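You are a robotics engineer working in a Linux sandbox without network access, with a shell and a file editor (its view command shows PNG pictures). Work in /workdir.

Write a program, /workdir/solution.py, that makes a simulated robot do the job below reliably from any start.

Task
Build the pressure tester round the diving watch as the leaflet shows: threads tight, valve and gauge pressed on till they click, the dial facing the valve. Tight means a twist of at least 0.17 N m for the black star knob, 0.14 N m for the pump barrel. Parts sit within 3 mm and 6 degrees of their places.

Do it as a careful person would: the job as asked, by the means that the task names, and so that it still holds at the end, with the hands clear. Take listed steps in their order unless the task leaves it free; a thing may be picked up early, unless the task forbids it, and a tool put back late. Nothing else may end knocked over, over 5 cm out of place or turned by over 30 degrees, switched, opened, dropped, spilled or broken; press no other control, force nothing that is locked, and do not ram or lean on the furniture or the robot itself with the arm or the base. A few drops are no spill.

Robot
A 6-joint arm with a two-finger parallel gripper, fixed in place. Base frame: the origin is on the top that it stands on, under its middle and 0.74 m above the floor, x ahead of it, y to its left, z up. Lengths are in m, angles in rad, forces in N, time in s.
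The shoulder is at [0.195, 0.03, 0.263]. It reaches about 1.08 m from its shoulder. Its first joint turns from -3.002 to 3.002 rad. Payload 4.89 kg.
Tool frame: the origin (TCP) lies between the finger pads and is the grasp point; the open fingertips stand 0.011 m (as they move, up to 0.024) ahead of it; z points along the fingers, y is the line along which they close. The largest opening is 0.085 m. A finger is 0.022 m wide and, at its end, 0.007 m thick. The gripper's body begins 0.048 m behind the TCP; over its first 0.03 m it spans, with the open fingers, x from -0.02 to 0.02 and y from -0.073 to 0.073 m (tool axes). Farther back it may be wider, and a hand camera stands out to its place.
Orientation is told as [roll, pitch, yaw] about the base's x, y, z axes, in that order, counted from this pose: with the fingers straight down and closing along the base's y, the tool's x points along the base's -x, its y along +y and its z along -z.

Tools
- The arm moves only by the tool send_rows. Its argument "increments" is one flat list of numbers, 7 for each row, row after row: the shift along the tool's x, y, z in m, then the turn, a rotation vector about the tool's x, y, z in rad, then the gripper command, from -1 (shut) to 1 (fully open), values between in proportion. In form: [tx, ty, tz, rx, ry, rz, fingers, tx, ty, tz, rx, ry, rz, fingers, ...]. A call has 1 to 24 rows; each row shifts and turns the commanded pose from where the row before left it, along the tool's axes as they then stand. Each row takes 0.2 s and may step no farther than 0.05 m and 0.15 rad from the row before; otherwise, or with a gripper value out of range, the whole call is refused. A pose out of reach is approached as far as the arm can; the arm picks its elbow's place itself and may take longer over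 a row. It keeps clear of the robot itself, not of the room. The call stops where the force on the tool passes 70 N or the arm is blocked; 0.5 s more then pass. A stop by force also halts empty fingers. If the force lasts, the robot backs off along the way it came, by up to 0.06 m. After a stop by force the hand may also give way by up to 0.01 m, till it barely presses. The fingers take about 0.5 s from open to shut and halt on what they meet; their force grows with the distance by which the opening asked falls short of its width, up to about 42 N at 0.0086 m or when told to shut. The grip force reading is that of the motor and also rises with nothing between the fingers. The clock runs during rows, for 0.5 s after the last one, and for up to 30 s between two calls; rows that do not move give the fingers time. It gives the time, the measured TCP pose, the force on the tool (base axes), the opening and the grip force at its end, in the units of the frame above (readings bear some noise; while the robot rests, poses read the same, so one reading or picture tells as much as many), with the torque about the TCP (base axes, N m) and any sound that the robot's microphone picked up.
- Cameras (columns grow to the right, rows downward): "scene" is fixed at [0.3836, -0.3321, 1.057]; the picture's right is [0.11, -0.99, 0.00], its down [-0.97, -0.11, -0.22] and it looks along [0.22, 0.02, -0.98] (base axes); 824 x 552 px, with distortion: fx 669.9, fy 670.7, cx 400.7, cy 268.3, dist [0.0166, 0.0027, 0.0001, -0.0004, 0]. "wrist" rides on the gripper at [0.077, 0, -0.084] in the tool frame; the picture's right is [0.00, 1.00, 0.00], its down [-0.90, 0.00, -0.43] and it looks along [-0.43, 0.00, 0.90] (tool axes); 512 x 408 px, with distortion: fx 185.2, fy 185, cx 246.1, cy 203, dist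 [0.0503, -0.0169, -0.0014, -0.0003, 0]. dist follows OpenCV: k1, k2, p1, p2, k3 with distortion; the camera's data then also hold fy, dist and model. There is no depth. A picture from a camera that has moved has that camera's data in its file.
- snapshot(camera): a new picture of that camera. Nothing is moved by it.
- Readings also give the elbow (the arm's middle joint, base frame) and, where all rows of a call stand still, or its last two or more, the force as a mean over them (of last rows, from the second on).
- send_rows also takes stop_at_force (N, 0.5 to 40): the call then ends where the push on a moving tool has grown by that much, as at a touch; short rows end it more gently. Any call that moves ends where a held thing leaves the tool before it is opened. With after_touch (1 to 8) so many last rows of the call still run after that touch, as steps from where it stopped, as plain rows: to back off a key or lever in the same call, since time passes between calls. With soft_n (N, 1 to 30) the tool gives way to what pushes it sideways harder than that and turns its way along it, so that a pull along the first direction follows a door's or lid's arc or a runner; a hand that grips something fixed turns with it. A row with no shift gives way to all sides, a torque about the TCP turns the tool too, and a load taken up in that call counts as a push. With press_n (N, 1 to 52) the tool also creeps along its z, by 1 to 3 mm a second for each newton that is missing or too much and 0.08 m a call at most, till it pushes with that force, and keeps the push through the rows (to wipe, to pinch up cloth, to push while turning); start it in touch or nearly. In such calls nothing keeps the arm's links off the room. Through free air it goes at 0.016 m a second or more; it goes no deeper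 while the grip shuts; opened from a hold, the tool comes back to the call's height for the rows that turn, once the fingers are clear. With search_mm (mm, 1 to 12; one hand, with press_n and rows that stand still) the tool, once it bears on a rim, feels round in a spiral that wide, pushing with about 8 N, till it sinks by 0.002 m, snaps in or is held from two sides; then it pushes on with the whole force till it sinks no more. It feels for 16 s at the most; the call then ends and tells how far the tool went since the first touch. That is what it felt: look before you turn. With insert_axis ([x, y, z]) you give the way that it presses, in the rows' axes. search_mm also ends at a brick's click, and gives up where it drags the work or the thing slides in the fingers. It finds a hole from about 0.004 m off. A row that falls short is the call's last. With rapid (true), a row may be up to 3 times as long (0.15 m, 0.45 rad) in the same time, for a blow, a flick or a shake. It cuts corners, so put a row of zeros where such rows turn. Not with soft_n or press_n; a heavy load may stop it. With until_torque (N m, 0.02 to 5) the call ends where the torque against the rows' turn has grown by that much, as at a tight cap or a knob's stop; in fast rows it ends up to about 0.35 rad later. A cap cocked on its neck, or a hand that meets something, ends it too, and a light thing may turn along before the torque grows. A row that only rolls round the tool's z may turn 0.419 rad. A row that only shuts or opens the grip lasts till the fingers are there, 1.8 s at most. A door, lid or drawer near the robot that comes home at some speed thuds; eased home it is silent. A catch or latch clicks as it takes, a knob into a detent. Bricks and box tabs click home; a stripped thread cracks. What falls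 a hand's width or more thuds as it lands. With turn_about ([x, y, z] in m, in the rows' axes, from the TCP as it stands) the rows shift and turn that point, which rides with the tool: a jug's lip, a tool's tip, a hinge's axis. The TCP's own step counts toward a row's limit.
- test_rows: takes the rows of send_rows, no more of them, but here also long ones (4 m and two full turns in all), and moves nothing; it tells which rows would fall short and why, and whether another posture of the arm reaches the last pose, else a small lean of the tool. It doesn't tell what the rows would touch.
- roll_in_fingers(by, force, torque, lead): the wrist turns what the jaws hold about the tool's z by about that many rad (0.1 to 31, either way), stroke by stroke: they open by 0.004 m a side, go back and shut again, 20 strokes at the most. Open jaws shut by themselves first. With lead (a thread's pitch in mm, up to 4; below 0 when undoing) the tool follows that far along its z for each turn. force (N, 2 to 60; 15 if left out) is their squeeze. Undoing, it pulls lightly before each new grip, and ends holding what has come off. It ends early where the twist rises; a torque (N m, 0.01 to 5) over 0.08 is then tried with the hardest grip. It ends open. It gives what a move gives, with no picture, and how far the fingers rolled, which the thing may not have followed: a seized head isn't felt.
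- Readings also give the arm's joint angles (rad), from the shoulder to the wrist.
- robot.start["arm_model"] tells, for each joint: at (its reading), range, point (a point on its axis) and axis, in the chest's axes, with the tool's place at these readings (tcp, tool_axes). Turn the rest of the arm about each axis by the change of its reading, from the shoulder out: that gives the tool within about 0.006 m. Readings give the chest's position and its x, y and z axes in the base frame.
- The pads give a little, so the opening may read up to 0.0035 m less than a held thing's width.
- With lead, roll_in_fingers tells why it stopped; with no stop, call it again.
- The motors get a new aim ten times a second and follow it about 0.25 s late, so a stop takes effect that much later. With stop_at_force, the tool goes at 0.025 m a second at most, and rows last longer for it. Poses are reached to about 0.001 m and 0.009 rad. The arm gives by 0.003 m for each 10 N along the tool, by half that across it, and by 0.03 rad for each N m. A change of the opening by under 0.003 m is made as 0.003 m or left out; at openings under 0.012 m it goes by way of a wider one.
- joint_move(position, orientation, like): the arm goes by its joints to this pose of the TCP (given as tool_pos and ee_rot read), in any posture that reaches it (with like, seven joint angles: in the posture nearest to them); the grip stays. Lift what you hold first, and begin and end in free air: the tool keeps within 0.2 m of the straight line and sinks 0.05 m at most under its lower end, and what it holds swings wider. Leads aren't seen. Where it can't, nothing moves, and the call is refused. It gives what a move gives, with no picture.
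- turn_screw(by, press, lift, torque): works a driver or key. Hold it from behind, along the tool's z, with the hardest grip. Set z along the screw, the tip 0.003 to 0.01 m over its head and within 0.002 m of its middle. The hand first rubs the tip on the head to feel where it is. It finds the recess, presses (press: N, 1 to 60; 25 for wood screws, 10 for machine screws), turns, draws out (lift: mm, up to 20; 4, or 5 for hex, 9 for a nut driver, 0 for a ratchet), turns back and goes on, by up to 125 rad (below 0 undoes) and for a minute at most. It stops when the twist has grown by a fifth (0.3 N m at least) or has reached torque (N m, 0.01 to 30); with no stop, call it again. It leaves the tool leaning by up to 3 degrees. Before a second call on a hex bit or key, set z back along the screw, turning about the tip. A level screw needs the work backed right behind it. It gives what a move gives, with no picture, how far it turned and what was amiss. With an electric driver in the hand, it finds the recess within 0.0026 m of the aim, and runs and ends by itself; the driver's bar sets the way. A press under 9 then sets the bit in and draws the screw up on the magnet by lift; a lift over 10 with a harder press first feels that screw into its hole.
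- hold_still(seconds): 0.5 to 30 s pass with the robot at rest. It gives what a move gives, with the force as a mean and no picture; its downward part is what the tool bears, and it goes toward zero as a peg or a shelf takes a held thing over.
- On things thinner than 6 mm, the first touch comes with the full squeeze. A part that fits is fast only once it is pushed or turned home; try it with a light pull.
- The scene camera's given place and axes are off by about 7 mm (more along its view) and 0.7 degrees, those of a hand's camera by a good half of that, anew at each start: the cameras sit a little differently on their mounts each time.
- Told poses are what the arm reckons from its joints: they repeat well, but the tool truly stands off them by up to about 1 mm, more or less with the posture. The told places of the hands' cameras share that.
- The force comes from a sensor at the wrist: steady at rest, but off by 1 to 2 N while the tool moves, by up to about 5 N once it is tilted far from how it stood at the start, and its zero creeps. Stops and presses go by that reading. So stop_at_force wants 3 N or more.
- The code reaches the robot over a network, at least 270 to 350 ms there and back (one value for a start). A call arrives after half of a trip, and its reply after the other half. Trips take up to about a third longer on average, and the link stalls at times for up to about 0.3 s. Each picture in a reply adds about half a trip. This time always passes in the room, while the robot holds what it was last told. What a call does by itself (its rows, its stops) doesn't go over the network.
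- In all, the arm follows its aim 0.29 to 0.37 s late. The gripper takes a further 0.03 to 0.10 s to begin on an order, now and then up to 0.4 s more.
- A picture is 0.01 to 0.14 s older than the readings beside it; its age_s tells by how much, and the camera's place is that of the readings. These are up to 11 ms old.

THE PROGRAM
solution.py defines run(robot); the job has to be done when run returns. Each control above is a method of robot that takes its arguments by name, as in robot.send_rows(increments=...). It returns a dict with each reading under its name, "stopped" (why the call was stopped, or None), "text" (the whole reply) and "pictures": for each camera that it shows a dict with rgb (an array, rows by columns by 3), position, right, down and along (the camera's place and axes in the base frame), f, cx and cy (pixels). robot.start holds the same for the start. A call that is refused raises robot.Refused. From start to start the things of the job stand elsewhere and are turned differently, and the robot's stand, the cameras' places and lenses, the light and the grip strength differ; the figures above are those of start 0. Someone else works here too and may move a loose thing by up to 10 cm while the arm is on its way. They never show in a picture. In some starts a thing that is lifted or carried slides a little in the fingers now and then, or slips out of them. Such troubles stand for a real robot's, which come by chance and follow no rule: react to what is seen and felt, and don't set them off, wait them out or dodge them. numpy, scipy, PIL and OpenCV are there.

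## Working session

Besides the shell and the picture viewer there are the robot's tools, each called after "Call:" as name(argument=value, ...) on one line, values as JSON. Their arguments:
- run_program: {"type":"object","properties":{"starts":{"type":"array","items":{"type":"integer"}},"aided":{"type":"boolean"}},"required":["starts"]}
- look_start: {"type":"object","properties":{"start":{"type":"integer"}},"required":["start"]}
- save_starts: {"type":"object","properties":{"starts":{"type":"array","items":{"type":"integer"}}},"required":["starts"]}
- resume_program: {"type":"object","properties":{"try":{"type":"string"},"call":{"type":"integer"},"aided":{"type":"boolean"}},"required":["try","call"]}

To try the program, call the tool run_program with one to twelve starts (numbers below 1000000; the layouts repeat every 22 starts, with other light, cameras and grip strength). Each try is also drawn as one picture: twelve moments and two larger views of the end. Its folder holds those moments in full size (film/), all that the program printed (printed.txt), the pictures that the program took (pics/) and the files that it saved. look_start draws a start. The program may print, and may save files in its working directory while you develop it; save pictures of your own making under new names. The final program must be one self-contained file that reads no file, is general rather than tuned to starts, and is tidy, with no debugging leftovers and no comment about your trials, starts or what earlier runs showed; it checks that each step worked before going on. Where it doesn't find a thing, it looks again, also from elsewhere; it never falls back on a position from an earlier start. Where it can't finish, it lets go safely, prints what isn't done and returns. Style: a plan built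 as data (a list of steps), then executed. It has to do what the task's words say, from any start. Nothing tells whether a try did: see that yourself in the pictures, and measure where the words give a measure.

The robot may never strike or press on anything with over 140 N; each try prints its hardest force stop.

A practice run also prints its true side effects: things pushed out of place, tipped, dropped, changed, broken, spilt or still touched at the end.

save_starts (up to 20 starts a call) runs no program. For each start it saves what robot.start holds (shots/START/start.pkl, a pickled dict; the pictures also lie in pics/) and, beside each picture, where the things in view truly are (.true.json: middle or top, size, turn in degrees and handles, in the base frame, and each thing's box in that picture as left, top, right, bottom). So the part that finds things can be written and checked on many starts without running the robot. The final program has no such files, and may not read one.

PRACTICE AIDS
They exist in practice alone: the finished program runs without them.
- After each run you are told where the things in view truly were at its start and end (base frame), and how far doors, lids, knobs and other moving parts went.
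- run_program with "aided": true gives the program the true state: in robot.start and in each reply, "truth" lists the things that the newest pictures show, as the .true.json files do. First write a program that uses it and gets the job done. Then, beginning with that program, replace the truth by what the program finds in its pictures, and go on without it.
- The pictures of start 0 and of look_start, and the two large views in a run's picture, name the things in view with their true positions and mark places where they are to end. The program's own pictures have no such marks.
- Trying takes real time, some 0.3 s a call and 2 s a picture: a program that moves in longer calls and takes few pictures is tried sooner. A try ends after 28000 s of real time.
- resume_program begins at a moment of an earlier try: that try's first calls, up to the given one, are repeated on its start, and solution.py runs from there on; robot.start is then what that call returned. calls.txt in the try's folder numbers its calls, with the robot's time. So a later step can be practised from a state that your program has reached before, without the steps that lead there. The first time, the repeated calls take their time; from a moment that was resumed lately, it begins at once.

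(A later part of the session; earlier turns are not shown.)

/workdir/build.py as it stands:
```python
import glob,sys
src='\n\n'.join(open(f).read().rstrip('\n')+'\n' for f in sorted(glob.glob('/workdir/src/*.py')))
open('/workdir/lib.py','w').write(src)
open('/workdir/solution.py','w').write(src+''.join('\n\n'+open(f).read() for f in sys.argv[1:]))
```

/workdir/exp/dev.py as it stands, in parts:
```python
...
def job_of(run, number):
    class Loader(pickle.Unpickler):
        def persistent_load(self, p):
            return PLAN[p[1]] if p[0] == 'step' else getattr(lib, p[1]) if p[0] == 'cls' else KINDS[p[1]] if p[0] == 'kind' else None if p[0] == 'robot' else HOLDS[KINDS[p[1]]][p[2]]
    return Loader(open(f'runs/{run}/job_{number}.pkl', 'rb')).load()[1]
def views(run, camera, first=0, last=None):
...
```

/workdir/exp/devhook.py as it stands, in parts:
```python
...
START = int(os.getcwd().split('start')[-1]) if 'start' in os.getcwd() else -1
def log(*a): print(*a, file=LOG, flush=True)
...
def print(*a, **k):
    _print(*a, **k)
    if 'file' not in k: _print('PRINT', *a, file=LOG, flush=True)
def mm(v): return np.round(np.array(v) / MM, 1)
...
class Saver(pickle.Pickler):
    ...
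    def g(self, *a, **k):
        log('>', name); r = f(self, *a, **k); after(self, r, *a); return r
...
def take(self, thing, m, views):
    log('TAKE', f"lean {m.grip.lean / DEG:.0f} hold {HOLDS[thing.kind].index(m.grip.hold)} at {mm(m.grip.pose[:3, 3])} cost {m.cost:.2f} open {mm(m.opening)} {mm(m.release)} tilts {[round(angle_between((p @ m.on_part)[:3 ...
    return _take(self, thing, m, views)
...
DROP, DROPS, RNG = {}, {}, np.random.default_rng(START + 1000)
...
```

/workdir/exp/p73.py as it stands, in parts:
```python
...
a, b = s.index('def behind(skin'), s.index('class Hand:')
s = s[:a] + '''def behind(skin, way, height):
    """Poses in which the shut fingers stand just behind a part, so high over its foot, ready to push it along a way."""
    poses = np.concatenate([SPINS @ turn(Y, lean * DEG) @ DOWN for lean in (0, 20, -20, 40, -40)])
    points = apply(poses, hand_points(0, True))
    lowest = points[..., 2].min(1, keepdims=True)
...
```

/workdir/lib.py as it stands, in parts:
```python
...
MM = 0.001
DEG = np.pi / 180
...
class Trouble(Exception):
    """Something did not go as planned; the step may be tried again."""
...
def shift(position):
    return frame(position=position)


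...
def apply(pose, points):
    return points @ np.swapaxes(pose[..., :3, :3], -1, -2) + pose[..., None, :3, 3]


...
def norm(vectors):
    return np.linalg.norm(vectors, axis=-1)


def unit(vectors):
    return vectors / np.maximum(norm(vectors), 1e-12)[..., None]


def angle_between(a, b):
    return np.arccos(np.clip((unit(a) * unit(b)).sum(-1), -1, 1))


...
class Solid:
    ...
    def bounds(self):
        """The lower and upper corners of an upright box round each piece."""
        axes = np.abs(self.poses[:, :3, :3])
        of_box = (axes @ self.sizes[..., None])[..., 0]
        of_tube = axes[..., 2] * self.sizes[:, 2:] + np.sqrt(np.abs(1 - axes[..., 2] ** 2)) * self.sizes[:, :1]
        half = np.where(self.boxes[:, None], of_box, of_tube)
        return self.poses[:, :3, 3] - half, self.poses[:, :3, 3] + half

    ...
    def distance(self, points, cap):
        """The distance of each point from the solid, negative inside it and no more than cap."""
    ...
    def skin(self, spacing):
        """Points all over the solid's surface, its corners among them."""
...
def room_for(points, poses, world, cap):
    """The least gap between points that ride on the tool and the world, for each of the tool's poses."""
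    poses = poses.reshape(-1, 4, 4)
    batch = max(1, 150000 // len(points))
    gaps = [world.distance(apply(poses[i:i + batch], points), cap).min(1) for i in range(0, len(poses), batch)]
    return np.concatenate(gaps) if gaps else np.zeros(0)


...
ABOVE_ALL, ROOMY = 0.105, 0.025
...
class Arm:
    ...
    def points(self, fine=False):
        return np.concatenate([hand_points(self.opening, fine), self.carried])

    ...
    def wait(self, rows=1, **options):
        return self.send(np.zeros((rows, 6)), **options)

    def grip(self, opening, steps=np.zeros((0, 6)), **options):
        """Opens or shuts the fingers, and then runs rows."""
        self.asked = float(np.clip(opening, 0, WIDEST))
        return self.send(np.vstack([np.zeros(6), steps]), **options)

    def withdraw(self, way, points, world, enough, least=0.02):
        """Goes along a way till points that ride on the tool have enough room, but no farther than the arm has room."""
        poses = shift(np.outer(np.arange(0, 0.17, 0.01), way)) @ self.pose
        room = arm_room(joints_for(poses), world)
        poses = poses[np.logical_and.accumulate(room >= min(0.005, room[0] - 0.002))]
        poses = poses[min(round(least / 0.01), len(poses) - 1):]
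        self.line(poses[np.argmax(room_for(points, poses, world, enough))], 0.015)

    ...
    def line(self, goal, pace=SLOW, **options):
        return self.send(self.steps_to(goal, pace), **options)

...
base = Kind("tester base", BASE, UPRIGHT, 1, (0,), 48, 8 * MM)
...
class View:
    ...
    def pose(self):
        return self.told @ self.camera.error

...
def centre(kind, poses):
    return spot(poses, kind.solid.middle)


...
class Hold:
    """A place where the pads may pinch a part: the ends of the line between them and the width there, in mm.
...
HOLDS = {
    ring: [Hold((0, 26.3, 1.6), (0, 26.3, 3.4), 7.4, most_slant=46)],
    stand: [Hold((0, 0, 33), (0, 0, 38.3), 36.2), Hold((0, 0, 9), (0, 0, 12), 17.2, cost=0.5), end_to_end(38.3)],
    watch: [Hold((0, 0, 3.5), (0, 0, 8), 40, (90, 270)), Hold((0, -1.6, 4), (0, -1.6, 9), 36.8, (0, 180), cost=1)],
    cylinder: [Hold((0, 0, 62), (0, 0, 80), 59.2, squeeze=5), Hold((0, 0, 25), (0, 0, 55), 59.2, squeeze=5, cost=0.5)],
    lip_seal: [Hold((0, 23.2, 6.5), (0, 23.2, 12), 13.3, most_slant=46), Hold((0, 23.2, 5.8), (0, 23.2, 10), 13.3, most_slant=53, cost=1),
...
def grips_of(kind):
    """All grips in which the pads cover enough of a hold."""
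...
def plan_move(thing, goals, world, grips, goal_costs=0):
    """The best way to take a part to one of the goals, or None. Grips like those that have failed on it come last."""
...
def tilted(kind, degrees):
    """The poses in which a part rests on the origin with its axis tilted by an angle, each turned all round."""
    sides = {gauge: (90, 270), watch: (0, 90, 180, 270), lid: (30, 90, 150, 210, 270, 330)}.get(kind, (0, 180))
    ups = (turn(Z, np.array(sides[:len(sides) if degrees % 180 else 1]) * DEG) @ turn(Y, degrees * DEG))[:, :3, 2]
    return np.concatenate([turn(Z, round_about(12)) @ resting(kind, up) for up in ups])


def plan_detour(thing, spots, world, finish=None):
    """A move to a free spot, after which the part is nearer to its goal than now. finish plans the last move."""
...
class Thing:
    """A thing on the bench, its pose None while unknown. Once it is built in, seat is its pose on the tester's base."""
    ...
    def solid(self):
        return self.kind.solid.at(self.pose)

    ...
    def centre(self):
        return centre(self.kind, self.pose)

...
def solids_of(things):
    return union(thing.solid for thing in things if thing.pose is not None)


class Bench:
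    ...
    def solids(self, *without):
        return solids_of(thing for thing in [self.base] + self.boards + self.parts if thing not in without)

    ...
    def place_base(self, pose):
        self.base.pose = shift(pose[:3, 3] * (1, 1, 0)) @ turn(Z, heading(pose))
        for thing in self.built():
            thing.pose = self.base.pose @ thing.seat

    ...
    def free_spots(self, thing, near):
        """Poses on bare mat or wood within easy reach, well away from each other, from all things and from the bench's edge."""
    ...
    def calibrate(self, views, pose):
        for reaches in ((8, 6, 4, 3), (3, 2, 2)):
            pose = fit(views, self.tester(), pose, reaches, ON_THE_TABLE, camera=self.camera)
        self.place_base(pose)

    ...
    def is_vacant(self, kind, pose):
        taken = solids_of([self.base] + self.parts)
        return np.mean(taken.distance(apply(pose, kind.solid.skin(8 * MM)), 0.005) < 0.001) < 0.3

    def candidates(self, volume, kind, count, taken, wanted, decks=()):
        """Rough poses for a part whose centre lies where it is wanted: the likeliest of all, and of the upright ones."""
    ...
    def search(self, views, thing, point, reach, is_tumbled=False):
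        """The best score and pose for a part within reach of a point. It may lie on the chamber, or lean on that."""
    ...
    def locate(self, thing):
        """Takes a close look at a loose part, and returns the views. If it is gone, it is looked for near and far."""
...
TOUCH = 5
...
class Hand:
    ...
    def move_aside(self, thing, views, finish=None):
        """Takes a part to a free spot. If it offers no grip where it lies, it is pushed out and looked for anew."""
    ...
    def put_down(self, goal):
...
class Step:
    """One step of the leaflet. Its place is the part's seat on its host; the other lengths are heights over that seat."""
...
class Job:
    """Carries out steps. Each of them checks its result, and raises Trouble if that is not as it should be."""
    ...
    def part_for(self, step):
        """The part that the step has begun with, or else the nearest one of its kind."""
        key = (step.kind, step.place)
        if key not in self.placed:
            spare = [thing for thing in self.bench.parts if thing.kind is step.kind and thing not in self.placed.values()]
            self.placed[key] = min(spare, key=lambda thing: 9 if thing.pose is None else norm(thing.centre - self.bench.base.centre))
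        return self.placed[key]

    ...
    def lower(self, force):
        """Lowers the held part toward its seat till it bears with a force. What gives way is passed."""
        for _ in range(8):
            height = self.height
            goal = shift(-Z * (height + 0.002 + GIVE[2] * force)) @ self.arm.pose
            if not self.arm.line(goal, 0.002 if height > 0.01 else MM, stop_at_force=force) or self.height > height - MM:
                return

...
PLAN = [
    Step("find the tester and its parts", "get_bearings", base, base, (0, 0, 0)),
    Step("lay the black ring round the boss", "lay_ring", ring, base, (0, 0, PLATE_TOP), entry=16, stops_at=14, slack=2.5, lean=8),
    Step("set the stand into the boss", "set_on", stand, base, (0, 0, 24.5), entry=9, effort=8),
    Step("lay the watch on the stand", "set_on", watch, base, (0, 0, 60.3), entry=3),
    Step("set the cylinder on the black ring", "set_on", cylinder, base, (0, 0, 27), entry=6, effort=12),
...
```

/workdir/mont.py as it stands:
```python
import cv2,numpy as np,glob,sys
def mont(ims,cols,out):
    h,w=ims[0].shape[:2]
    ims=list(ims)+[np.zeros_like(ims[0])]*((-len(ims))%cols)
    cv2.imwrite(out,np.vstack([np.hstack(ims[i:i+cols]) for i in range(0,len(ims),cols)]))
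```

```bash
cd /workdir && cat > exp/p76.py <<'E'
from exp.sub import sub
sub('60', '''        """Draws the hand out into free air. Fingers that pinch something which they are not to carry open first."""
        arm = self.arm
        if not self.bench.held and arm.opening > arm.asked + 0.002:
            arm.grip(arm.opening + 0.007)
        arm.withdraw(way_out, arm.points(), self.bench.world(), ROOMY)
''', '''        """Draws the hand out into free air: along a way, or more steeply if that is freer.

        Fingers that pinch something which they are not to carry open first.
        """
        arm, world = self.arm, self.bench.world()
        if not self.bench.held and arm.opening > arm.asked + 0.002:
            arm.grip(arm.opening + 0.007)

        def tightness(way):
            poses = shift(np.outer(np.arange(0.005, 0.15, 0.005), way)) @ arm.pose
            return np.sum(1 / np.maximum(room_for(arm.points(True), poses, world, 0.01), 0.3 * MM))

        way = Z if way_out is Z else min(way_out, unit(way_out + Z), Z, key=tightness)
        arm.withdraw(way, arm.points(), world, ROOMY)
''')
sub('70', '''        if step.kind is not ring and self.height > on_the_rim:
            arm.wait(3, press_n=10, search_mm=3, insert_axis=(-arm.pose[2, :3]).tolist())
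            arm.line(arm.pose)
            self.lower(TOUCH)
            if self.height > on_the_rim:
                raise Trouble(f"the {step.kind.name} does not go in")
        return True
''', '''        for go_on in (self.lower, self.feel_for_seat):
            if step.kind is not ring and self.height > on_the_rim:
                go_on(TOUCH)
        if step.kind is not ring and self.height > on_the_rim:
            raise Trouble(f"the {step.kind.name} does not go in")
        return True
''')
sub('70', '''    def press_from_above(self''', '''    def feel_for_seat(self, force):
        """Lets the held part feel its way in. The tester is loose, and may be dragged along by that."""
        arm, bench = self.arm, self.bench
        arm.wait(3, press_n=2 * force, search_mm=3, insert_axis=(-arm.pose[2, :3]).tolist())
        arm.line(arm.pose)
        self.lower(force)
        bench.place_base(shift((arm.pose - self.tool_at_seat)[:3, 3]) @ bench.base.pose)

    def press_from_above(self''')
sub('55', '''    def is_vacant(self, kind, pose):
        taken = solids_of([self.base] + self.parts)
        return np.mean(taken.distance(apply(pose, kind.solid.skin(8 * MM)), 0.005) < 0.001) < 0.3
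''', '''    def is_vacant(self, thing, pose):
        """Whether a part may lie in a pose without standing in another one."""
        taken = self.solids(thing, *self.boards)
        return np.mean(taken.distance(apply(pose, thing.kind.solid.skin(8 * MM)), 0.005) < 0.001) < 0.3
''')
sub('55', '''self.is_vacant(kind, pose):
                    thing.pose, thing.quality''', '''self.is_vacant(thing, pose):
                    thing.pose, thing.quality''')
E
python3 -m exp.p76 && grep -n "is_vacant" src/*.py && cat > exp/t85.py <<'E'
from dev import *
run='030_start133'
j=job_of(run,8); b=j.bench
import re
L=open(f'runs/{run}/log.txt').read().split('\n')
i0=next(i for i,l in enumerate(L) if l.startswith('INJECTED DROP knob')); i1=next(i for i,l in enumerate(L) if i>i0 and l.startswith('looked round'))
ns=[int(l.split()[2]) for l in L[i0:i1] if ' snap ' in l]; print(ns)
V=views(run,b.camera,ns[0],ns[-1]+1)
t=min((p for p in b.parts if p.kind is knob),key=lambda p:norm(p.centre-[0.111,-0.605,0]))
print([mm(p.centre) for p in b.parts if p.kind is knob]); t.pose=None
b.calibrate(V,b.base.pose)
_r=lib.refine
def rf(views,kind,pose,others,*a):
    r=_r(views,kind,pose,others,*a); print(round(r[0],2),mm(centre(kind,pose)),mm(centre(kind,r[1])),round(angle_between(r[1][:3,2],Z)/DEG),b.is_vacant(t,r[1])); return r
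lib.refine=rf
q,p=b.search(V,t,np.array([0.27,-0.56,0]),0.13,True); print(q,mm(centre(knob,p)))
E
python3 build.py exp/devhook.py && python3 exp/t85.py
```

```text
src/55_bench.py:280:    def is_vacant(self, thing, pose):
src/55_bench.py:318:                if thing and quality > least and self.is_vacant(thing, pose):
src/55_bench.py:348:        if quality > 0.5 and self.is_vacant(thing.kind, pose):
[139, 140, 141, 142, 143, 144]
[array([ 450.9, -534.4,    7.8]), array([ 111.9, -604.7,    7.8]), array([ 454.1, -621.5,    7.7])]
0.7 [ 265.3 -558.7  130.1] [ 266.5 -560.6  128.9] 0 True
0.41 [ 265.3 -558.7  132.6] [ 265.1 -560.4  131.2] 53 True
0.44 [ 265.3 -558.7  124.6] [ 265.6 -557.5  128.6] 43 True
0.47 [ 268.3 -561.7  126.6] [ 267.9 -561.8  130.8] 73 True
0.52 [ 268.3 -561.7  124.6] [ 267.6 -562.3  129.7] 56 True
0.41 [ 265.3 -558.7  125.8] [ 263.4 -558.6  127.7] 53 True
0.46 [ 268.3 -558.7  124.6] [ 270.  -560.9  128.6] 51 True
0.41 [ 268.3 -558.7  126.6] [ 266.  -559.1  131.6] 68 True
0.37 [ 265.3 -558.7  126.6] [ 265.2 -561.1  132.7] 80 True
0.44 [ 274.3 -561.7  122.1] [ 269.9 -561.4  125.3] 19 True
0.43 [ 268.3 -561.7  126.6] [ 267.4 -559.4  131.4] 77 True
0.45 [ 268.3 -561.7  126.6] [ 267.7 -561.7  130.9] 71 True
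0.7 [ 265.3 -558.7  130.1] [ 266.5 -560.6  128.9] 0 True
0.44 [ 274.3 -561.7  122.1] [ 269.9 -561.4  125.3] 19 True
0.703469039118603 [ 266.5 -560.6  128.9]
```

```bash
cd /workdir && cat > exp/p77.py <<'E'
from exp.sub import sub
sub('55', '''    def is_vacant(self, thing, pose):
        """Whether a part may lie in a pose without standing in another one."""
        taken = self.solids(thing, *self.boards)
        return np.mean(taken.distance(apply(pose, thing.kind.solid.skin(8 * MM)), 0.005) < 0.001) < 0.3
''', '''    def is_vacant(self, kind, pose):
        taken = solids_of([self.base] + self.parts)
        return np.mean(taken.distance(apply(pose, kind.solid.skin(8 * MM)), 0.005) < 0.001) < 0.3
''')
sub('55', '''self.is_vacant(thing, pose):
                    thing.pose, thing.quality''', '''self.is_vacant(kind, pose):
                    thing.pose, thing.quality''')
sub('55', '''        poses = self.candidates(volume, kind.tumbled if is_tumbled else kind, 12 if is_tumbled else 6, others,
                                lambda centres: norm((centres - point)[:, :2]) < reach, decks)
''', '''        twins = solids_of(other for other in self.parts if other.kind is kind and other is not thing)

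        def is_wanted(centres):
            return (norm((centres - point)[:, :2]) < reach) & (twins.distance(centres, 0.01) > 0.005)

        poses = self.candidates(volume, kind.tumbled if is_tumbled else kind, 12 if is_tumbled else 6, others, is_wanted, decks)
''')
E
python3 -m exp.p77 && python3 build.py exp/devhook.py && sed -i 's/,b.is_vacant(t,r\[1\])//; s/np.array(\[0.27,-0.56,0\])/np.array([0.34,-0.55,0])/' exp/t85.py && python3 exp/t85.py | tail -1
cat > exp/t86.py <<'E'
from dev import *
def show(tag,m,thing):
    if m is None: print(tag,None); return
    print(tag,f"lean {m.grip.lean / DEG:.0f} hold {HOLDS[thing.kind].index(m.grip.hold)} at {mm(m.grip.pose[:3, 3])} cost {m.cost:.2f} open {mm(m.opening)} {mm(m.release)} tilts {[round(angle_between((p @ m.on_part)[:3, 2], -Z) / DEG) for p in (thing.pose, m.goal)]} tilt {angle_between(m.goal[:3, 2], Z) / DEG:.0f}")
full=list(HOLDS[lip_seal])
for run in ('030_start132','030_start137','030_start136','030_start140'):
    j=job_of(run,6); b=j.bench; t=next(p for p in b.parts if p.kind is lip_seal)
    for holds in (full,full[:2]):
        HOLDS[lip_seal]=holds; grips_of.cache_clear()
        for tilt in (180,90):
            c=t.centre; floor=t.solid.bounds()[0][:,2].min()
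            u=Thing(lip_seal,shift([c[0],c[1],floor])@tilted(lip_seal,tilt)[0])
            t0=time.time(); m=plan_detour(u,b.free_spots(t,c),b.world(t)); show(f'{run} {len(holds)} {tilt} {time.time()-t0:.0f}s',m,u)
    HOLDS[lip_seal]=full
E
python3 exp/t86.py
```

```text
0.7032917220788321 [ 266.5 -560.6  128.9]
030_start132 3 180 4s lean -120 hold 2 at [-11.3   0.   -8. ] cost 4.26 open 75.8 75.8 tilts [60, 60] tilt 60
030_start132 3 90 0s lean 45 hold 0 at [10.  23.2 27.7] cost 1.74 open 29.3 29.3 tilts [60, 45] tilt 0
030_start132 2 180 3s lean 135 hold 1 at [ 10.4  23.2 -14.5] cost 2.76 open 29.3 29.3 tilts [45, 60] tilt 75
030_start132 2 90 0s lean 45 hold 0 at [10.  23.2 27.7] cost 1.74 open 29.3 29.3 tilts [60, 45] tilt 0
030_start137 3 180 6s lean 135 hold 1 at [ 10.4  23.2 -14.5] cost 3.02 open 29.3 29.3 tilts [45, 60] tilt 75
030_start137 3 90 2s lean 90 hold 2 at [9.4 0.  8.4] cost 2.51 open 75.8 75.8 tilts [30, 60] tilt 30
030_start137 2 180 3s lean 135 hold 1 at [ 10.4  23.2 -14.5] cost 3.02 open 29.3 29.3 tilts [45, 60] tilt 75
030_start137 2 90 4s lean 128 hold 1 at [ 10.8  23.2 -11.1] cost 2.47 open 29.3 29.3 tilts [47, 59] tilt 68
030_start136 3 180 4s lean -120 hold 2 at [-11.3   0.   -8. ] cost 3.91 open 75.8 75.8 tilts [60, 60] tilt 60
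030_start136 3 90 1s lean -45 hold 0 at [-10.   23.2  27.7] cost 1.01 open 29.3 29.3 tilts [47, 45] tilt 0
030_start136 2 180 3s lean 128 hold 1 at [ 12.4  23.2 -12.3] cost 2.73 open 29.3 29.3 tilts [52, 59] tilt 68
030_start136 2 90 0s lean -45 hold 0 at [-10.   23.2  27.7] cost 1.01 open 29.3 29.3 tilts [47, 45] tilt 0
030_start140 3 180 8s lean 180 hold 2 at [ 0.   0.  -8.5] cost 3.17 open 75.8 75.8 tilts [0, 0] tilt 180
030_start140 3 90 2s lean 90 hold 2 at [9.4 0.  8.4] cost 2.26 open 75.8 75.8 tilts [30, 60] tilt 30
030_start140 2 180 7s None
030_start140 2 90 4s lean 128 hold 1 at [ 10.8  23.2 -11.1] cost 2.32 open 29.3 29.3 tilts [38, 59] tilt 68
```

```bash
cd /workdir && cat > exp/p78.py <<'E'
from exp.sub import sub
sub('50', '''    The fingers shut across the part's axis, at one of the azimuths, unless that is skewed about the part's y.
''', '''    The fingers shut across the part's axis, at one of the azimuths, unless that is skewed about the part's y.
    A soft part gives way to them as far as they are asked to shut, and with little force.
''')
sub('50', '''    skew: float = 0

''', '''    skew: float = 0
    is_soft: bool = False

    def is_held(self, opening, force):
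        if self.is_soft:
            return opening < self.width * MM and force > 1.5
        return -0.006 < opening - self.width * MM < 0.003 and force > 3

''')
sub('50', '''59.8, squeeze=10, cost=1.5)''', '''59.8, squeeze=17, cost=1.5, is_soft=True)''')
sub('60', '''        if not -0.006 < arm.opening - move.grip.width < 0.003 or arm.grip_force < 3:
''', '''        if not move.grip.hold.is_held(arm.opening, arm.grip_force):
''')
E
python3 -m exp.p78; cat > exp/e9.py <<'E'
def _flip(self, step):
    thing = self.part_for(step); b = self.bench
    views = b.locate(thing)
    for place in b.free_spots(thing, thing.centre):
        for degrees in (112, 105):
            move = plan_move(thing, place @ tilted(thing.kind, degrees), b.world(thing), [g for g in grips_of(thing.kind) if not g.hold.is_soft])
            if move:
                self.hand.take(thing, move, views); self.hand.put_down(move.goal); b.locate(thing); log('FLIPPED'); return
    log('no flip')
def _right(self, step):
    thing = self.part_for(step); b = self.bench
    for _ in range(3):
        views = b.locate(thing)
        if thing.pose[2, 2] > 0.9: log('UPRIGHT'); return
        move = None
        for degrees, place in itertools.product((30, 45, 60, 68, 75), b.free_spots(thing, thing.centre)):
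            move = move or plan_move(thing, place @ tilted(thing.kind, degrees), b.world(thing), [g for g in grips_of(thing.kind) if g.hold.is_soft == step.effort])
        if not move: log('NO PLAN'); return
        self.hand.take(thing, move, views); self.hand.put_down(move.goal)
Job._flip, Job._right = _flip, _right
S = lambda a, k, e=0: Step(a + k.name, a, k, base, (0, 0, 0), effort=e)
ATTEMPTS = 3
choose = lambda plan: plan[:1] + [S('_flip', lip_seal), S('_right', lip_seal, START % 2), S('_flip', lip_seal), S('_right', lip_seal, 1 - START % 2)]
E
python3 build.py exp/devhook.py exp/e9.py
```

```text
(no output)
```

Call:
run_program(starts=[132,137,136,133], aided=true)

```text
start 132: the program ran to its end; ended at 331 s after 152 calls; force stops 0; side effects: none; picture: runs/031_start132/film.png
truly, at the start (base frame, m): tester base middle [0.546, -0.339, 0.067], turned 45.0 degrees; black seal ring middle [0.303, -0.106, 0.019], turned -40.0 degrees; watch stand middle [0.613, 0.009, 0.02], turned 136.0 degrees; diving watch middle [0.48, 0.058, 0.013], turned 119.0 degrees; clear cylinder middle [0.314, -0.003, 0.045], turned -163.0 degrees; orange lip seal middle [0.427, -0.162, 0.014], turned 136.0 degrees; chamber lid middle [0.702, -0.534, 0.021], turned 82.0 degrees; pump plunger middle [0.757, -0.131, 0.045], turned -133.0 degrees; black star knob middle [0.728, -0.092, 0.008], turned 130.0 degrees; black star knob middle [0.63, -0.222, 0.008], turned -35.0 degrees; black star knob middle [0.494, -0.247, 0.008], turned -135.0 degrees; pressure gauge middle [0.761, -0.296, 0.018], turned -129.0 degrees; red bleed valve middle [0.833, -0.298, 0.015], turned 51.0 degrees; pump barrel middle [0.795, -0.487, 0.021], turned -31.0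 degrees; seal board middle [0.405, -0.068, 0.01], turned -40.0 degrees
truly, at the end (base frame, m): tester base middle [0.546, -0.339, 0.067], turned 45.0 degrees; black seal ring middle [0.303, -0.106, 0.019], turned -40.0 degrees; watch stand middle [0.613, 0.009, 0.02], turned 136.0 degrees; diving watch middle [0.48, 0.059, 0.013], turned 119.0 degrees; clear cylinder middle [0.314, -0.003, 0.045], turned -163.0 degrees; orange lip seal middle [0.515, -0.186, 0.006], turned -129.0 degrees; chamber lid middle [0.702, -0.534, 0.021], turned 82.0 degrees; pump plunger middle [0.757, -0.131, 0.045], turned -133.0 degrees; black star knob middle [0.728, -0.092, 0.008], turned 130.0 degrees; black star knob middle [0.63, -0.222, 0.008], turned -35.0 degrees; black star knob middle [0.494, -0.247, 0.008], turned -135.0 degrees; pressure gauge middle [0.761, -0.296, 0.018], turned -129.0 degrees; red bleed valve middle [0.833, -0.298, 0.015], turned 51.0 degrees; pump barrel middle [0.795, -0.487, 0.021], turned -31.0 degrees; knob board middle [0.672, -0.148, 0.004], turned -45.0 degrees; seal board middle [0.405, -0.068, 0.01], turned -40.0 degrees

start 137: the program ran to its end; ended at 290 s after 135 calls; force stops 0; side effects: none; picture: runs/031_start137/film.png
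truly, at the start (base frame, m): tester base middle [0.237, -0.48, 0.067], turned -90.0 degrees; black seal ring middle [0.226, -0.152, 0.019], turned -92.0 degrees; watch stand middle [0.437, -0.285, 0.028], turned -14.0 degrees; diving watch middle [0.354, -0.32, 0.011], turned 24.0 degrees; clear cylinder middle [0.438, -0.167, 0.048], turned 46.0 degrees; orange lip seal middle [0.086, -0.314, 0.006], turned 38.0 degrees; chamber lid middle [0.316, -0.743, 0.029], turned -5.0 degrees; pump plunger middle [0.406, -0.676, 0.053], turned -11.0 degrees; black star knob middle [0.045, -0.538, 0.008], turned 83.0 degrees; black star knob middle [0.132, -0.577, 0.008], turned 57.0 degrees; black star knob middle [0.438, -0.586, 0.008], turned 71.0 degrees; pressure gauge middle [0.103, -0.473, 0.01], turned 105.0 degrees; red bleed valve middle [0.331, -0.819, 0.013], turned -53.0 degrees; pump barrel middle [0.343, -0.633, 0.019], turned 36.0 degrees; knob board middle [0.37, -0.48, 0.004], turned -90.0 degrees; seal board middle [0.319, -0.21, 0.01], turned -92.0 degrees
truly, at the end (base frame, m): tester base middle [0.237, -0.48, 0.067], turned -90.0 degrees; black seal ring middle [0.226, -0.152, 0.019], turned -92.0 degrees; watch stand middle [0.437, -0.285, 0.028], turned -14.0 degrees; diving watch middle [0.354, -0.32, 0.011], turned 24.0 degrees; clear cylinder middle [0.438, -0.167, 0.048], turned 46.0 degrees; orange lip seal middle [0.07, -0.673, 0.006], turned -47.0 degrees; chamber lid middle [0.316, -0.743, 0.029], turned -5.0 degrees; pump plunger middle [0.406, -0.676, 0.053], turned -11.0 degrees; black star knob middle [0.045, -0.538, 0.008], turned 83.0 degrees; black star knob middle [0.132, -0.577, 0.008], turned 57.0 degrees; black star knob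 middle [0.438, -0.586, 0.008], turned 71.0 degrees; pressure gauge middle [0.103, -0.473, 0.01], turned 105.0 degrees; red bleed valve middle [0.331, -0.819, 0.013], turned -53.0 degrees; pump barrel middle [0.343, -0.633, 0.019], turned 36.0 degrees; pump board middle [0.31, -0.719, 0.022], turned -89.0 degrees; mainspring barrel middle [0.208, -0.898, 0.029], turned -90.0 degrees

start 136: the program ran to its end; ended at 305 s after 146 calls; force stops 0; side effects: none; picture: runs/031_start136/film.png
truly, at the start (base frame, m): tester base middle [0.243, 0.578, 0.067], turned 45.0 degrees; black seal ring middle [0.095, 0.315, 0.019], turned 58.0 degrees; watch stand middle [-0.065, 0.346, 0.012], turned -25.0 degrees; diving watch middle [0.108, 0.6, 0.015], turned -91.0 degrees; clear cylinder middle [0.039, 0.506, 0.048], turned -89.0 degrees; orange lip seal middle [0.37, 0.515, 0.006], turned -130.0 degrees; chamber lid middle [0.311, 0.831, 0.025], turned -65.0 degrees; pump plunger middle [0.324, 0.973, 0.045], turned -154.0 degrees; black star knob middle [0.323, 0.417, 0.008], turned -44.0 degrees; black star knob middle [0.155, 0.672, 0.016], turned 130.0 degrees; black star knob middle [0.061, 0.693, 0.008], turned -39.0 degrees; pressure gauge middle [0.419, 0.614, 0.01], turned -164.0 degrees; red bleed valve middle [0.153, 0.778, 0.007], turned -69.0 degrees; pump barrel middle [0.546, 0.6, 0.013], turned -74.0 degrees; seal board middle [0.045, 0.412, 0.01], turned 58.0 degrees; wiring chart middle [-0.455, 0.179, 0.133], turned 45.0 degrees
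truly, at the end (base frame, m): tester base middle [0.243, 0.578, 0.067], turned 45.0 degrees; black seal ring middle [0.095, 0.315, 0.019], turned 58.0 degrees; watch stand middle [-0.065, 0.346, 0.012], turned -25.0 degrees; clear cylinder middle [0.039, 0.506, 0.048], turned -89.0 degrees; orange lip seal middle [0.379, 0.533, 0.006], turned -83.0 degrees; chamber lid middle [0.311, 0.831, 0.025], turned -65.0 degrees; pump plunger middle [0.324, 0.973, 0.045], turned -154.0 degrees; black star knob middle [0.323, 0.417, 0.008], turned -44.0 degrees; black star knob middle [0.061, 0.693, 0.008], turned -39.0 degrees; pressure gauge middle [0.419, 0.614, 0.01], turned -164.0 degrees; red bleed valve middle [0.153, 0.778, 0.007], turned -69.0 degrees; pump barrel middle [0.546, 0.6, 0.013], turned -74.0 degrees; pump board middle [0.336, 0.789, 0.022], turned 44.0 degrees; knob board middle [0.128, 0.658, 0.004], turned 46.0 degrees; seal board middle [0.045, 0.412, 0.01], turned 58.0 degrees; mainspring barrel middle [0.559, 0.853, 0.029], turned 45.0 degrees

start 133: the program ran to its end; ended at 394 s after 185 calls; force stops 0; side effects: none; picture: runs/031_start133/film.png
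truly, at the start (base frame, m): tester base middle [0.237, -0.58, 0.067], turned -90.0 degrees; black seal ring middle [0.21, -0.301, 0.019], turned -90.0 degrees; watch stand middle [0.325, -0.383, 0.028], turned 115.0 degrees; diving watch middle [0.301, -0.215, 0.007], turned -76.0 degrees; clear cylinder middle [0.456, -0.315, 0.046], turned 140.0 degrees; orange lip seal middle [0.356, -0.573, 0.014], turned 26.0 degrees; chamber lid middle [0.225, -0.862, 0.025], turned 72.0 degrees; pump plunger middle [0.476, -0.914, 0.045], turned 141.0 degrees; black star knob middle [0.45, -0.535, 0.008], turned 27.0 degrees; black star knob middle [0.453, -0.622, 0.008], turned 60.0 degrees; black star knob middle [0.111, -0.606, 0.008], turned -80.0 degrees; pressure gauge middle [0.155, -0.757, 0.016], turned 170.0 degrees; red bleed valve middle [0.477, -0.846, 0.007], turned 160.0 degrees; pump barrel middle [0.263, -0.76, 0.021], turned 59.0 degrees
truly, at the end (base frame, m): tester base middle [0.237, -0.58, 0.067], turned -90.0 degrees; black seal ring middle [0.21, -0.301, 0.019], turned -90.0 degrees; watch stand middle [0.325, -0.383, 0.028], turned 115.0 degrees; diving watch middle [0.301, -0.215, 0.007], turned -76.0 degrees; clear cylinder middle [0.523, -0.328, 0.04], turned 128.0 degrees; orange lip seal middle [0.365, -0.431, 0.014], turned 139.0 degrees; chamber lid middle [0.225, -0.862, 0.025], turned 72.0 degrees; pump plunger middle [0.476, -0.914, 0.045], turned 141.0 degrees; black star knob middle [0.45, -0.535, 0.008], turned 27.0 degrees; black star knob middle [0.453, -0.622, 0.008], turned 60.0 degrees; black star knob middle [0.111, -0.606, 0.008], turned -80.0 degrees; pressure gauge middle [0.155, -0.757, 0.016], turned 170.0 degrees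; red bleed valve middle [0.477, -0.846, 0.007], turned 160.0 degrees; pump barrel middle [0.263, -0.76, 0.021], turned 59.0 degrees; seal board middle [0.305, -0.356, 0.01], turned -90.0 degrees; knob board middle [0.37, -0.58, 0.004], turned -90.0 degrees
_fliporange lip seal: the part slipped out of the fingers
```

```bash
cd /workdir && for s in 132 137 136 133; do echo "## $s"; ./lq 031_start$s 150 | awk '/===== 1 /{f=1} f' | grep -v -E "^reached"; done; grep -h -A1 "^reached" runs/031_*/log.txt | grep -E " o (4|5)[0-9]\." | cut -c1-140
```

```text
## 132
===== 1 _fliporange lip seal call 42 t 74.7
located seal 0.82 [ 428.1 -162.1   14.5] err [ 1.1 -0.1  0.5] tilt 0.1 true 0
TAKE lean -52 hold 1 at [-13.9  23.2  26.1] cost 2.50 open 29.3 29.3 tilts [52, 59] to [ 537.6 -141.2   32.2] tilt 112
in hand [ 1.3  2.1 -0.7] [ 4.4 -4.3 -6.3] [0.36 0.59] err [-1.5 -2.3  0.4] tilt 8.6 true 10
in hand [ 2.7  1.  -1.3] [ 3.8 -5.1 -3.5] [0.28 0.69] err [ 0.3  1.1 -1.8] tilt 111.2 true 111
  SHIFTED orange lip seal 12 tilt 112 -> 114 z 0.03
  SHIFTED orange lip seal 58 tilt 114 -> 76 z 0.045
  SHIFTED orange lip seal 30 tilt 78 -> 75 z 0.051
  SHIFTED orange lip seal 84 tilt 75 -> 0 z 0.006
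looked round seal 0.75 err [ 0.5 -0.5  0.9] tilt 0.5 true 0 [(array([ 523., -191.,    6.]), 0)]
located seal 0.76 [ 523.4 -191.2    6.3] err [ 0.4 -0.2  0.3] tilt 0.3 true 0
FLIPPED
===== 2 _rightorange lip seal call 90 t 203.2
located seal 0.77 [ 523.4 -191.3    6.2] err [ 0.4 -0.3  0.2] tilt 0.4 true 0
UPRIGHT
===== 3 _fliporange lip seal call 96 t 216.9
located seal 0.76 [ 523.3 -191.1    6.3] err [ 0.3 -0.1  0.3] tilt 0.4 true 0
TAKE lean -52 hold 1 at [-12.3  23.2  24.9] cost 2.46 open 29.3 29.3 tilts [52, 60] to [ 537.6 -141.2   32.2] tilt 112
in hand [-0.2  0.5  0.4] [ 0.7  1.3 -2.3] [0.44 0.56] err [ 3.2  3.4 -1.3] tilt 2.2 true 4
in hand [0.3 0.8 0.1] [ 2.4 -1.6 -3.2] [0.64 0.75] err [ 0.5  0.8 -3.6] tilt 109.0 true 109
  SHIFTED orange lip seal 10 tilt 112 -> 113 z 0.03
  SHIFTED orange lip seal 53 tilt 113 -> 77 z 0.047
  SHIFTED orange lip seal 30 tilt 78 -> 77 z 0.052
  SHIFTED orange lip seal 88 tilt 77 -> 0 z 0.006
looked round seal 0.76 err [ 0.8 -0.1  0.7] tilt 0.6 true 0 [(array([ 515., -186.,    6.]), 0)]
located seal 0.76 [ 515.7 -185.8    6.3] err [0.7 0.2 0.3] tilt 0.4 true 0
FLIPPED
===== 4 _rightorange lip seal call 144 t 312.4
located seal 0.76 [ 515.7 -186.     6.3] err [0.7 0.  0.3] tilt 0.6 true 0
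UPRIGHT
===== END 326.1
cpu 42.618960171 rss 302
## 137
===== 1 _fliporange lip seal call 44 t 75.7
located seal 0.72 [  85.1 -313.9    6.2] err [-0.9  0.1  0.2] tilt 0.8 true 0
TAKE lean -52 hold 1 at [-8.8 23.2 25.4] cost 3.15 open 20.3 29.3 tilts [52, 60] to [ 110.4 -677.4   32.2] tilt 112
in hand [-0.3  0.1 -0.1] [ 1.1  0.5 -0.9] [0.61 0.71] err [ 0.1 -1.2  0.6] tilt 1.5 true 1
in hand [-0.2  0.1 -0.1] [ 1.1  0.3 -0.9] [0.65 0.67] err [-0.6  0.2  0.1] tilt 111.8 true 111
  SHIFTED orange lip seal 9 tilt 111 -> 115 z 0.03
  SHIFTED orange lip seal 55 tilt 115 -> 69 z 0.047
  SHIFTED orange lip seal 30 tilt 77 -> 77 z 0.052
  SHIFTED orange lip seal 67 tilt 77 -> 0 z 0.006
located seal 0.75 [  71.8 -663.2    6. ] err [-0.2 -0.2  0. ] tilt 0.3 true 0
FLIPPED
===== 2 _rightorange lip seal call 81 t 178.4
located seal 0.75 [  71.7 -663.3    6.1] err [-0.3 -0.3  0.1] tilt 0.8 true 0
UPRIGHT
===== 3 _fliporange lip seal call 88 t 196.8
located seal 0.75 [  71.8 -663.1    6.1] err [-0.2 -0.1  0.1] tilt 0.6 true 0
TAKE lean -52 hold 1 at [-13.9  23.2  26.1] cost 2.55 open 29.3 29.3 tilts [52, 60] to [ 110.4 -677.4   32.2] tilt 112
in hand [0.9 0.  0.2] [ 0.4 -0.9  1.5] [0.45 0.59] err [ 3.   3.1 -1.2] tilt 1.1 true 1
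in hand [1.  0.1 0.2] [ 0.4 -1.1  1.5] [0.6  0.63] err [ 1.5  0.3 -3.1] tilt 111.7 true 112
  SHIFTED orange lip seal 12 tilt 113 -> 117 z 0.029
  SHIFTED orange lip seal 36 tilt 117 -> 93 z 0.04
  SHIFTED orange lip seal 48 tilt 84 -> 0 z 0.006
located seal 0.76 [  69.4 -673.     6. ] err [-0.6 -0.  -0. ] tilt 0.2 true 0
FLIPPED
===== 4 _rightorange lip seal call 126 t 267.8
located seal 0.75 [  69.4 -673.2    6.1] err [-0.6 -0.2  0.1] tilt 0.6 true 0
UPRIGHT
===== END 286.0
cpu 42.558889517 rss 282
## 136
===== 1 _fliporange lip seal call 47 t 111.2
located seal 0.78 [369.3 515.    6.5] err [-0.7  0.   0.5] tilt 0.7 true 0
TAKE lean -52 hold 1 at [-12.3  23.2  24.9] cost 2.43 open 29.3 29.3 tilts [52, 60] to [368.5 500.4  32.2] tilt 112
in hand [-0.6 -0.1  0. ] [-0.7  1.  -0.7] [0.49 0.56] err [-3.5  0.5  0.5] tilt 2.0 true 1
in hand [-0.6 -0.1  0. ] [-0.7  1.  -0.7] [0.68 0.72] err [-1.1 -0.3 -3.2] tilt 111.8 true 110
  SHIFTED orange lip seal 10 tilt 110 -> 113 z 0.03
  SHIFTED orange lip seal 74 tilt 113 -> 69 z 0.059
  SHIFTED orange lip seal 32 tilt 70 -> 73 z 0.065
  SHIFTED orange lip seal 135 tilt 73 -> 0 z 0.006
looked round seal 0.74 err [-0.4  0.8  0.9] tilt 0.9 true 0 [(array([433., 478.,   6.]), 0)]
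located seal 0.76 [432.1 478.7   6.5] err [-0.9  0.7  0.5] tilt 0.6 true 0
FLIPPED
===== 2 _rightorange lip seal call 94 t 202.1
located seal 0.77 [432.3 478.9   6.4] err [-0.7  0.9  0.4] tilt 0.5 true 0
UPRIGHT
===== 3 _fliporange lip seal call 100 t 214.3
located seal 0.75 [432.2 478.8   6.5] err [-0.8  0.8  0.5] tilt 0.7 true 0
TAKE lean -52 hold 1 at [-12.3  23.2  24.9] cost 2.42 open 29.3 29.3 tilts [53, 59] to [368.5 500.4  32.2] tilt 112
in hand [ 0.4  0.8 -0.3] [ 2.5 -1.5 -2.1] [0.41 0.62] err [-0.9  3.8  1.1] tilt 3.1 true 4
in hand [ 0.4  0.8 -0.4] [ 2.6 -1.6 -2.2] [0.67 0.71] err [-1.5  1.  -2.5] tilt 111.6 true 112
  SHIFTED orange lip seal 12 tilt 112 -> 117 z 0.03
  SHIFTED orange lip seal 30 tilt 117 -> 0 z 0.006
located seal 0.78 [378.3 534.1   6.2] err [-0.7  1.1  0.2] tilt 0.3 true 0
FLIPPED
===== 4 _rightorange lip seal call 138 t 287.2
located seal 0.77 [377.8 533.7   6.4] err [-1.2  0.7  0.4] tilt 0.5 true 0
UPRIGHT
===== END 300.4
cpu 48.041142145 rss 300
## 133
===== 1 _fliporange lip seal call 46 t 111.0
located seal 0.75 [ 357.1 -572.5   14.2] err [1.1 0.5 0.2] tilt 0.3 true 0
TAKE lean -52 hold 1 at [-13.9  23.2  26.1] cost 2.88 open 29.3 29.3 tilts [53, 60] to [ 400.2 -401.9   40.2] tilt 112
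PRINT _fliporange lip seal: the part slipped out of the fingers
looked round seal 0.79 err [ 0.8  0.  -0.5] tilt 1.4 true 0 [(array([ 353., -569.,   14.]), 0)]
located seal 0.79 [ 353.6 -568.8   13.9] err [ 0.6  0.2 -0.1] tilt 0.3 true 0
located seal 0.77 [ 353.8 -568.6   14. ] err [0.8 0.4 0. ] tilt 0.5 true 0
TAKE lean -52 hold 1 at [-12.3  23.2  24.9] cost 3.18 open 29.3 29.3 tilts [52, 60] to [ 400.2 -401.9   40.2] tilt 112
in hand [ 0.6  1.  -0. ] [ 2.4 -1.2 -2.5] [0.43 0.64] err [-0.4 -2.8 -0.6] tilt 4.4 true 6
in hand [ 1.2  0.8 -0.3] [ 3.2 -1.7 -2.8] [0.73 0.79] err [ 0.9  1.2 -2.6] tilt 111.3 true 111
  SHIFTED orange lip seal 12 tilt 109 -> 114 z 0.038
  SHIFTED orange lip seal 45 tilt 114 -> 79 z 0.05
  SHIFTED orange lip seal 29 tilt 78 -> 77 z 0.055
  SHIFTED orange lip seal 55 tilt 77 -> 0 z 0.014
looked round seal 0.82 err [ 0.6 -0.2 -0.7] tilt 0.5 true 0 [(array([ 363., -430.,   14.]), 0)]
located seal 0.79 [ 363.7 -430.1   14.2] err [ 0.7 -0.1  0.2] tilt 0.2 true 0
FLIPPED
===== 2 _rightorange lip seal call 134 t 293.7
located seal 0.78 [ 363.7 -430.    14.3] err [ 0.7 -0.   0.3] tilt 0.7 true 0
UPRIGHT
===== 3 _fliporange lip seal call 140 t 306.3
located seal 0.78 [ 364.  -430.    14.3] err [ 1.  -0.   0.3] tilt 0.4 true 0
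TAKE lean -52 hold 1 at [-13.9  23.2  26.1] cost 2.76 open 20.3 29.3 tilts [52, 59] to [ 400.2 -401.9   40.2] tilt 112
in hand [ 0.7  1.8 -0.1] [ 3.3 -1.7 -4.8] [0.37 0.6 ] err [ 1.  -4.5 -0.6] tilt 5.6 true 8
in hand [ 1.9  2.  -0.6] [ 5.5 -2.6 -5.4] [0.6  0.74] err [ 1.9  1.4 -3.5] tilt 111.0 true 111
  SHIFTED orange lip seal 9 tilt 112 -> 113 z 0.038
  SHIFTED orange lip seal 36 tilt 113 -> 92 z 0.048
  SHIFTED orange lip seal 30 tilt 78 -> 76 z 0.053
  SHIFTED orange lip seal 51 tilt 76 -> 0 z 0.014
located seal 0.81 [ 365.8 -430.4   13.1] err [ 0.8  0.6 -0.9] tilt 0.5 true 0
FLIPPED
===== 4 _rightorange lip seal call 177 t 377.3
located seal 0.78 [ 365.9 -430.2   14.2] err [0.9 0.8 0.2] tilt 0.2 true 0
UPRIGHT
===== END 390.1
cpu 46.795293353 rss 297
```

```bash
cd /workdir && cat > exp/p79.py <<'E'
from exp.sub import sub
sub('50', '''most_slant=46), Hold((0, 23.2, 5.8), (0, 23.2, 10), 13.3, most_slant=53, cost=1),
               Hold((0, 0, 5.8)''', '''most_slant=46),
               Hold((0, 0, 5.8)''')
E
python3 -m exp.p79; cat > exp/e9.py <<'E'
def _flip(self, step):
    thing = self.part_for(step); b = self.bench
    views = b.locate(thing)
    for place in b.free_spots(thing, thing.centre):
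        for degrees in (120, 112, 105):
            move = plan_move(thing, place @ tilted(thing.kind, degrees), b.world(thing), [g for g in grips_of(thing.kind) if g.hold.is_soft])
            if move:
                self.hand.take(thing, move, views); self.hand.put_down(move.goal); b.locate(thing); log('FLIPPED'); return
    log('no flip')
def _right(self, step):
    thing = self.part_for(step); b = self.bench
    for _ in range(3):
        views = b.locate(thing)
        if thing.pose[2, 2] > 0.9: log('UPRIGHT'); return
        self.hand.move_aside(thing, views)
Job._flip, Job._right = _flip, _right
S = lambda a, k, e=0: Step(a + k.name, a, k, base, (0, 0, 0), effort=e)
ATTEMPTS = 3
choose = lambda plan: plan[:1] + [S('_flip', lip_seal), S('_right', lip_seal), S('_flip', lip_seal), S('_right', lip_seal)]
E
python3 build.py exp/devhook.py exp/e9.py
```

```text
(no output)
```

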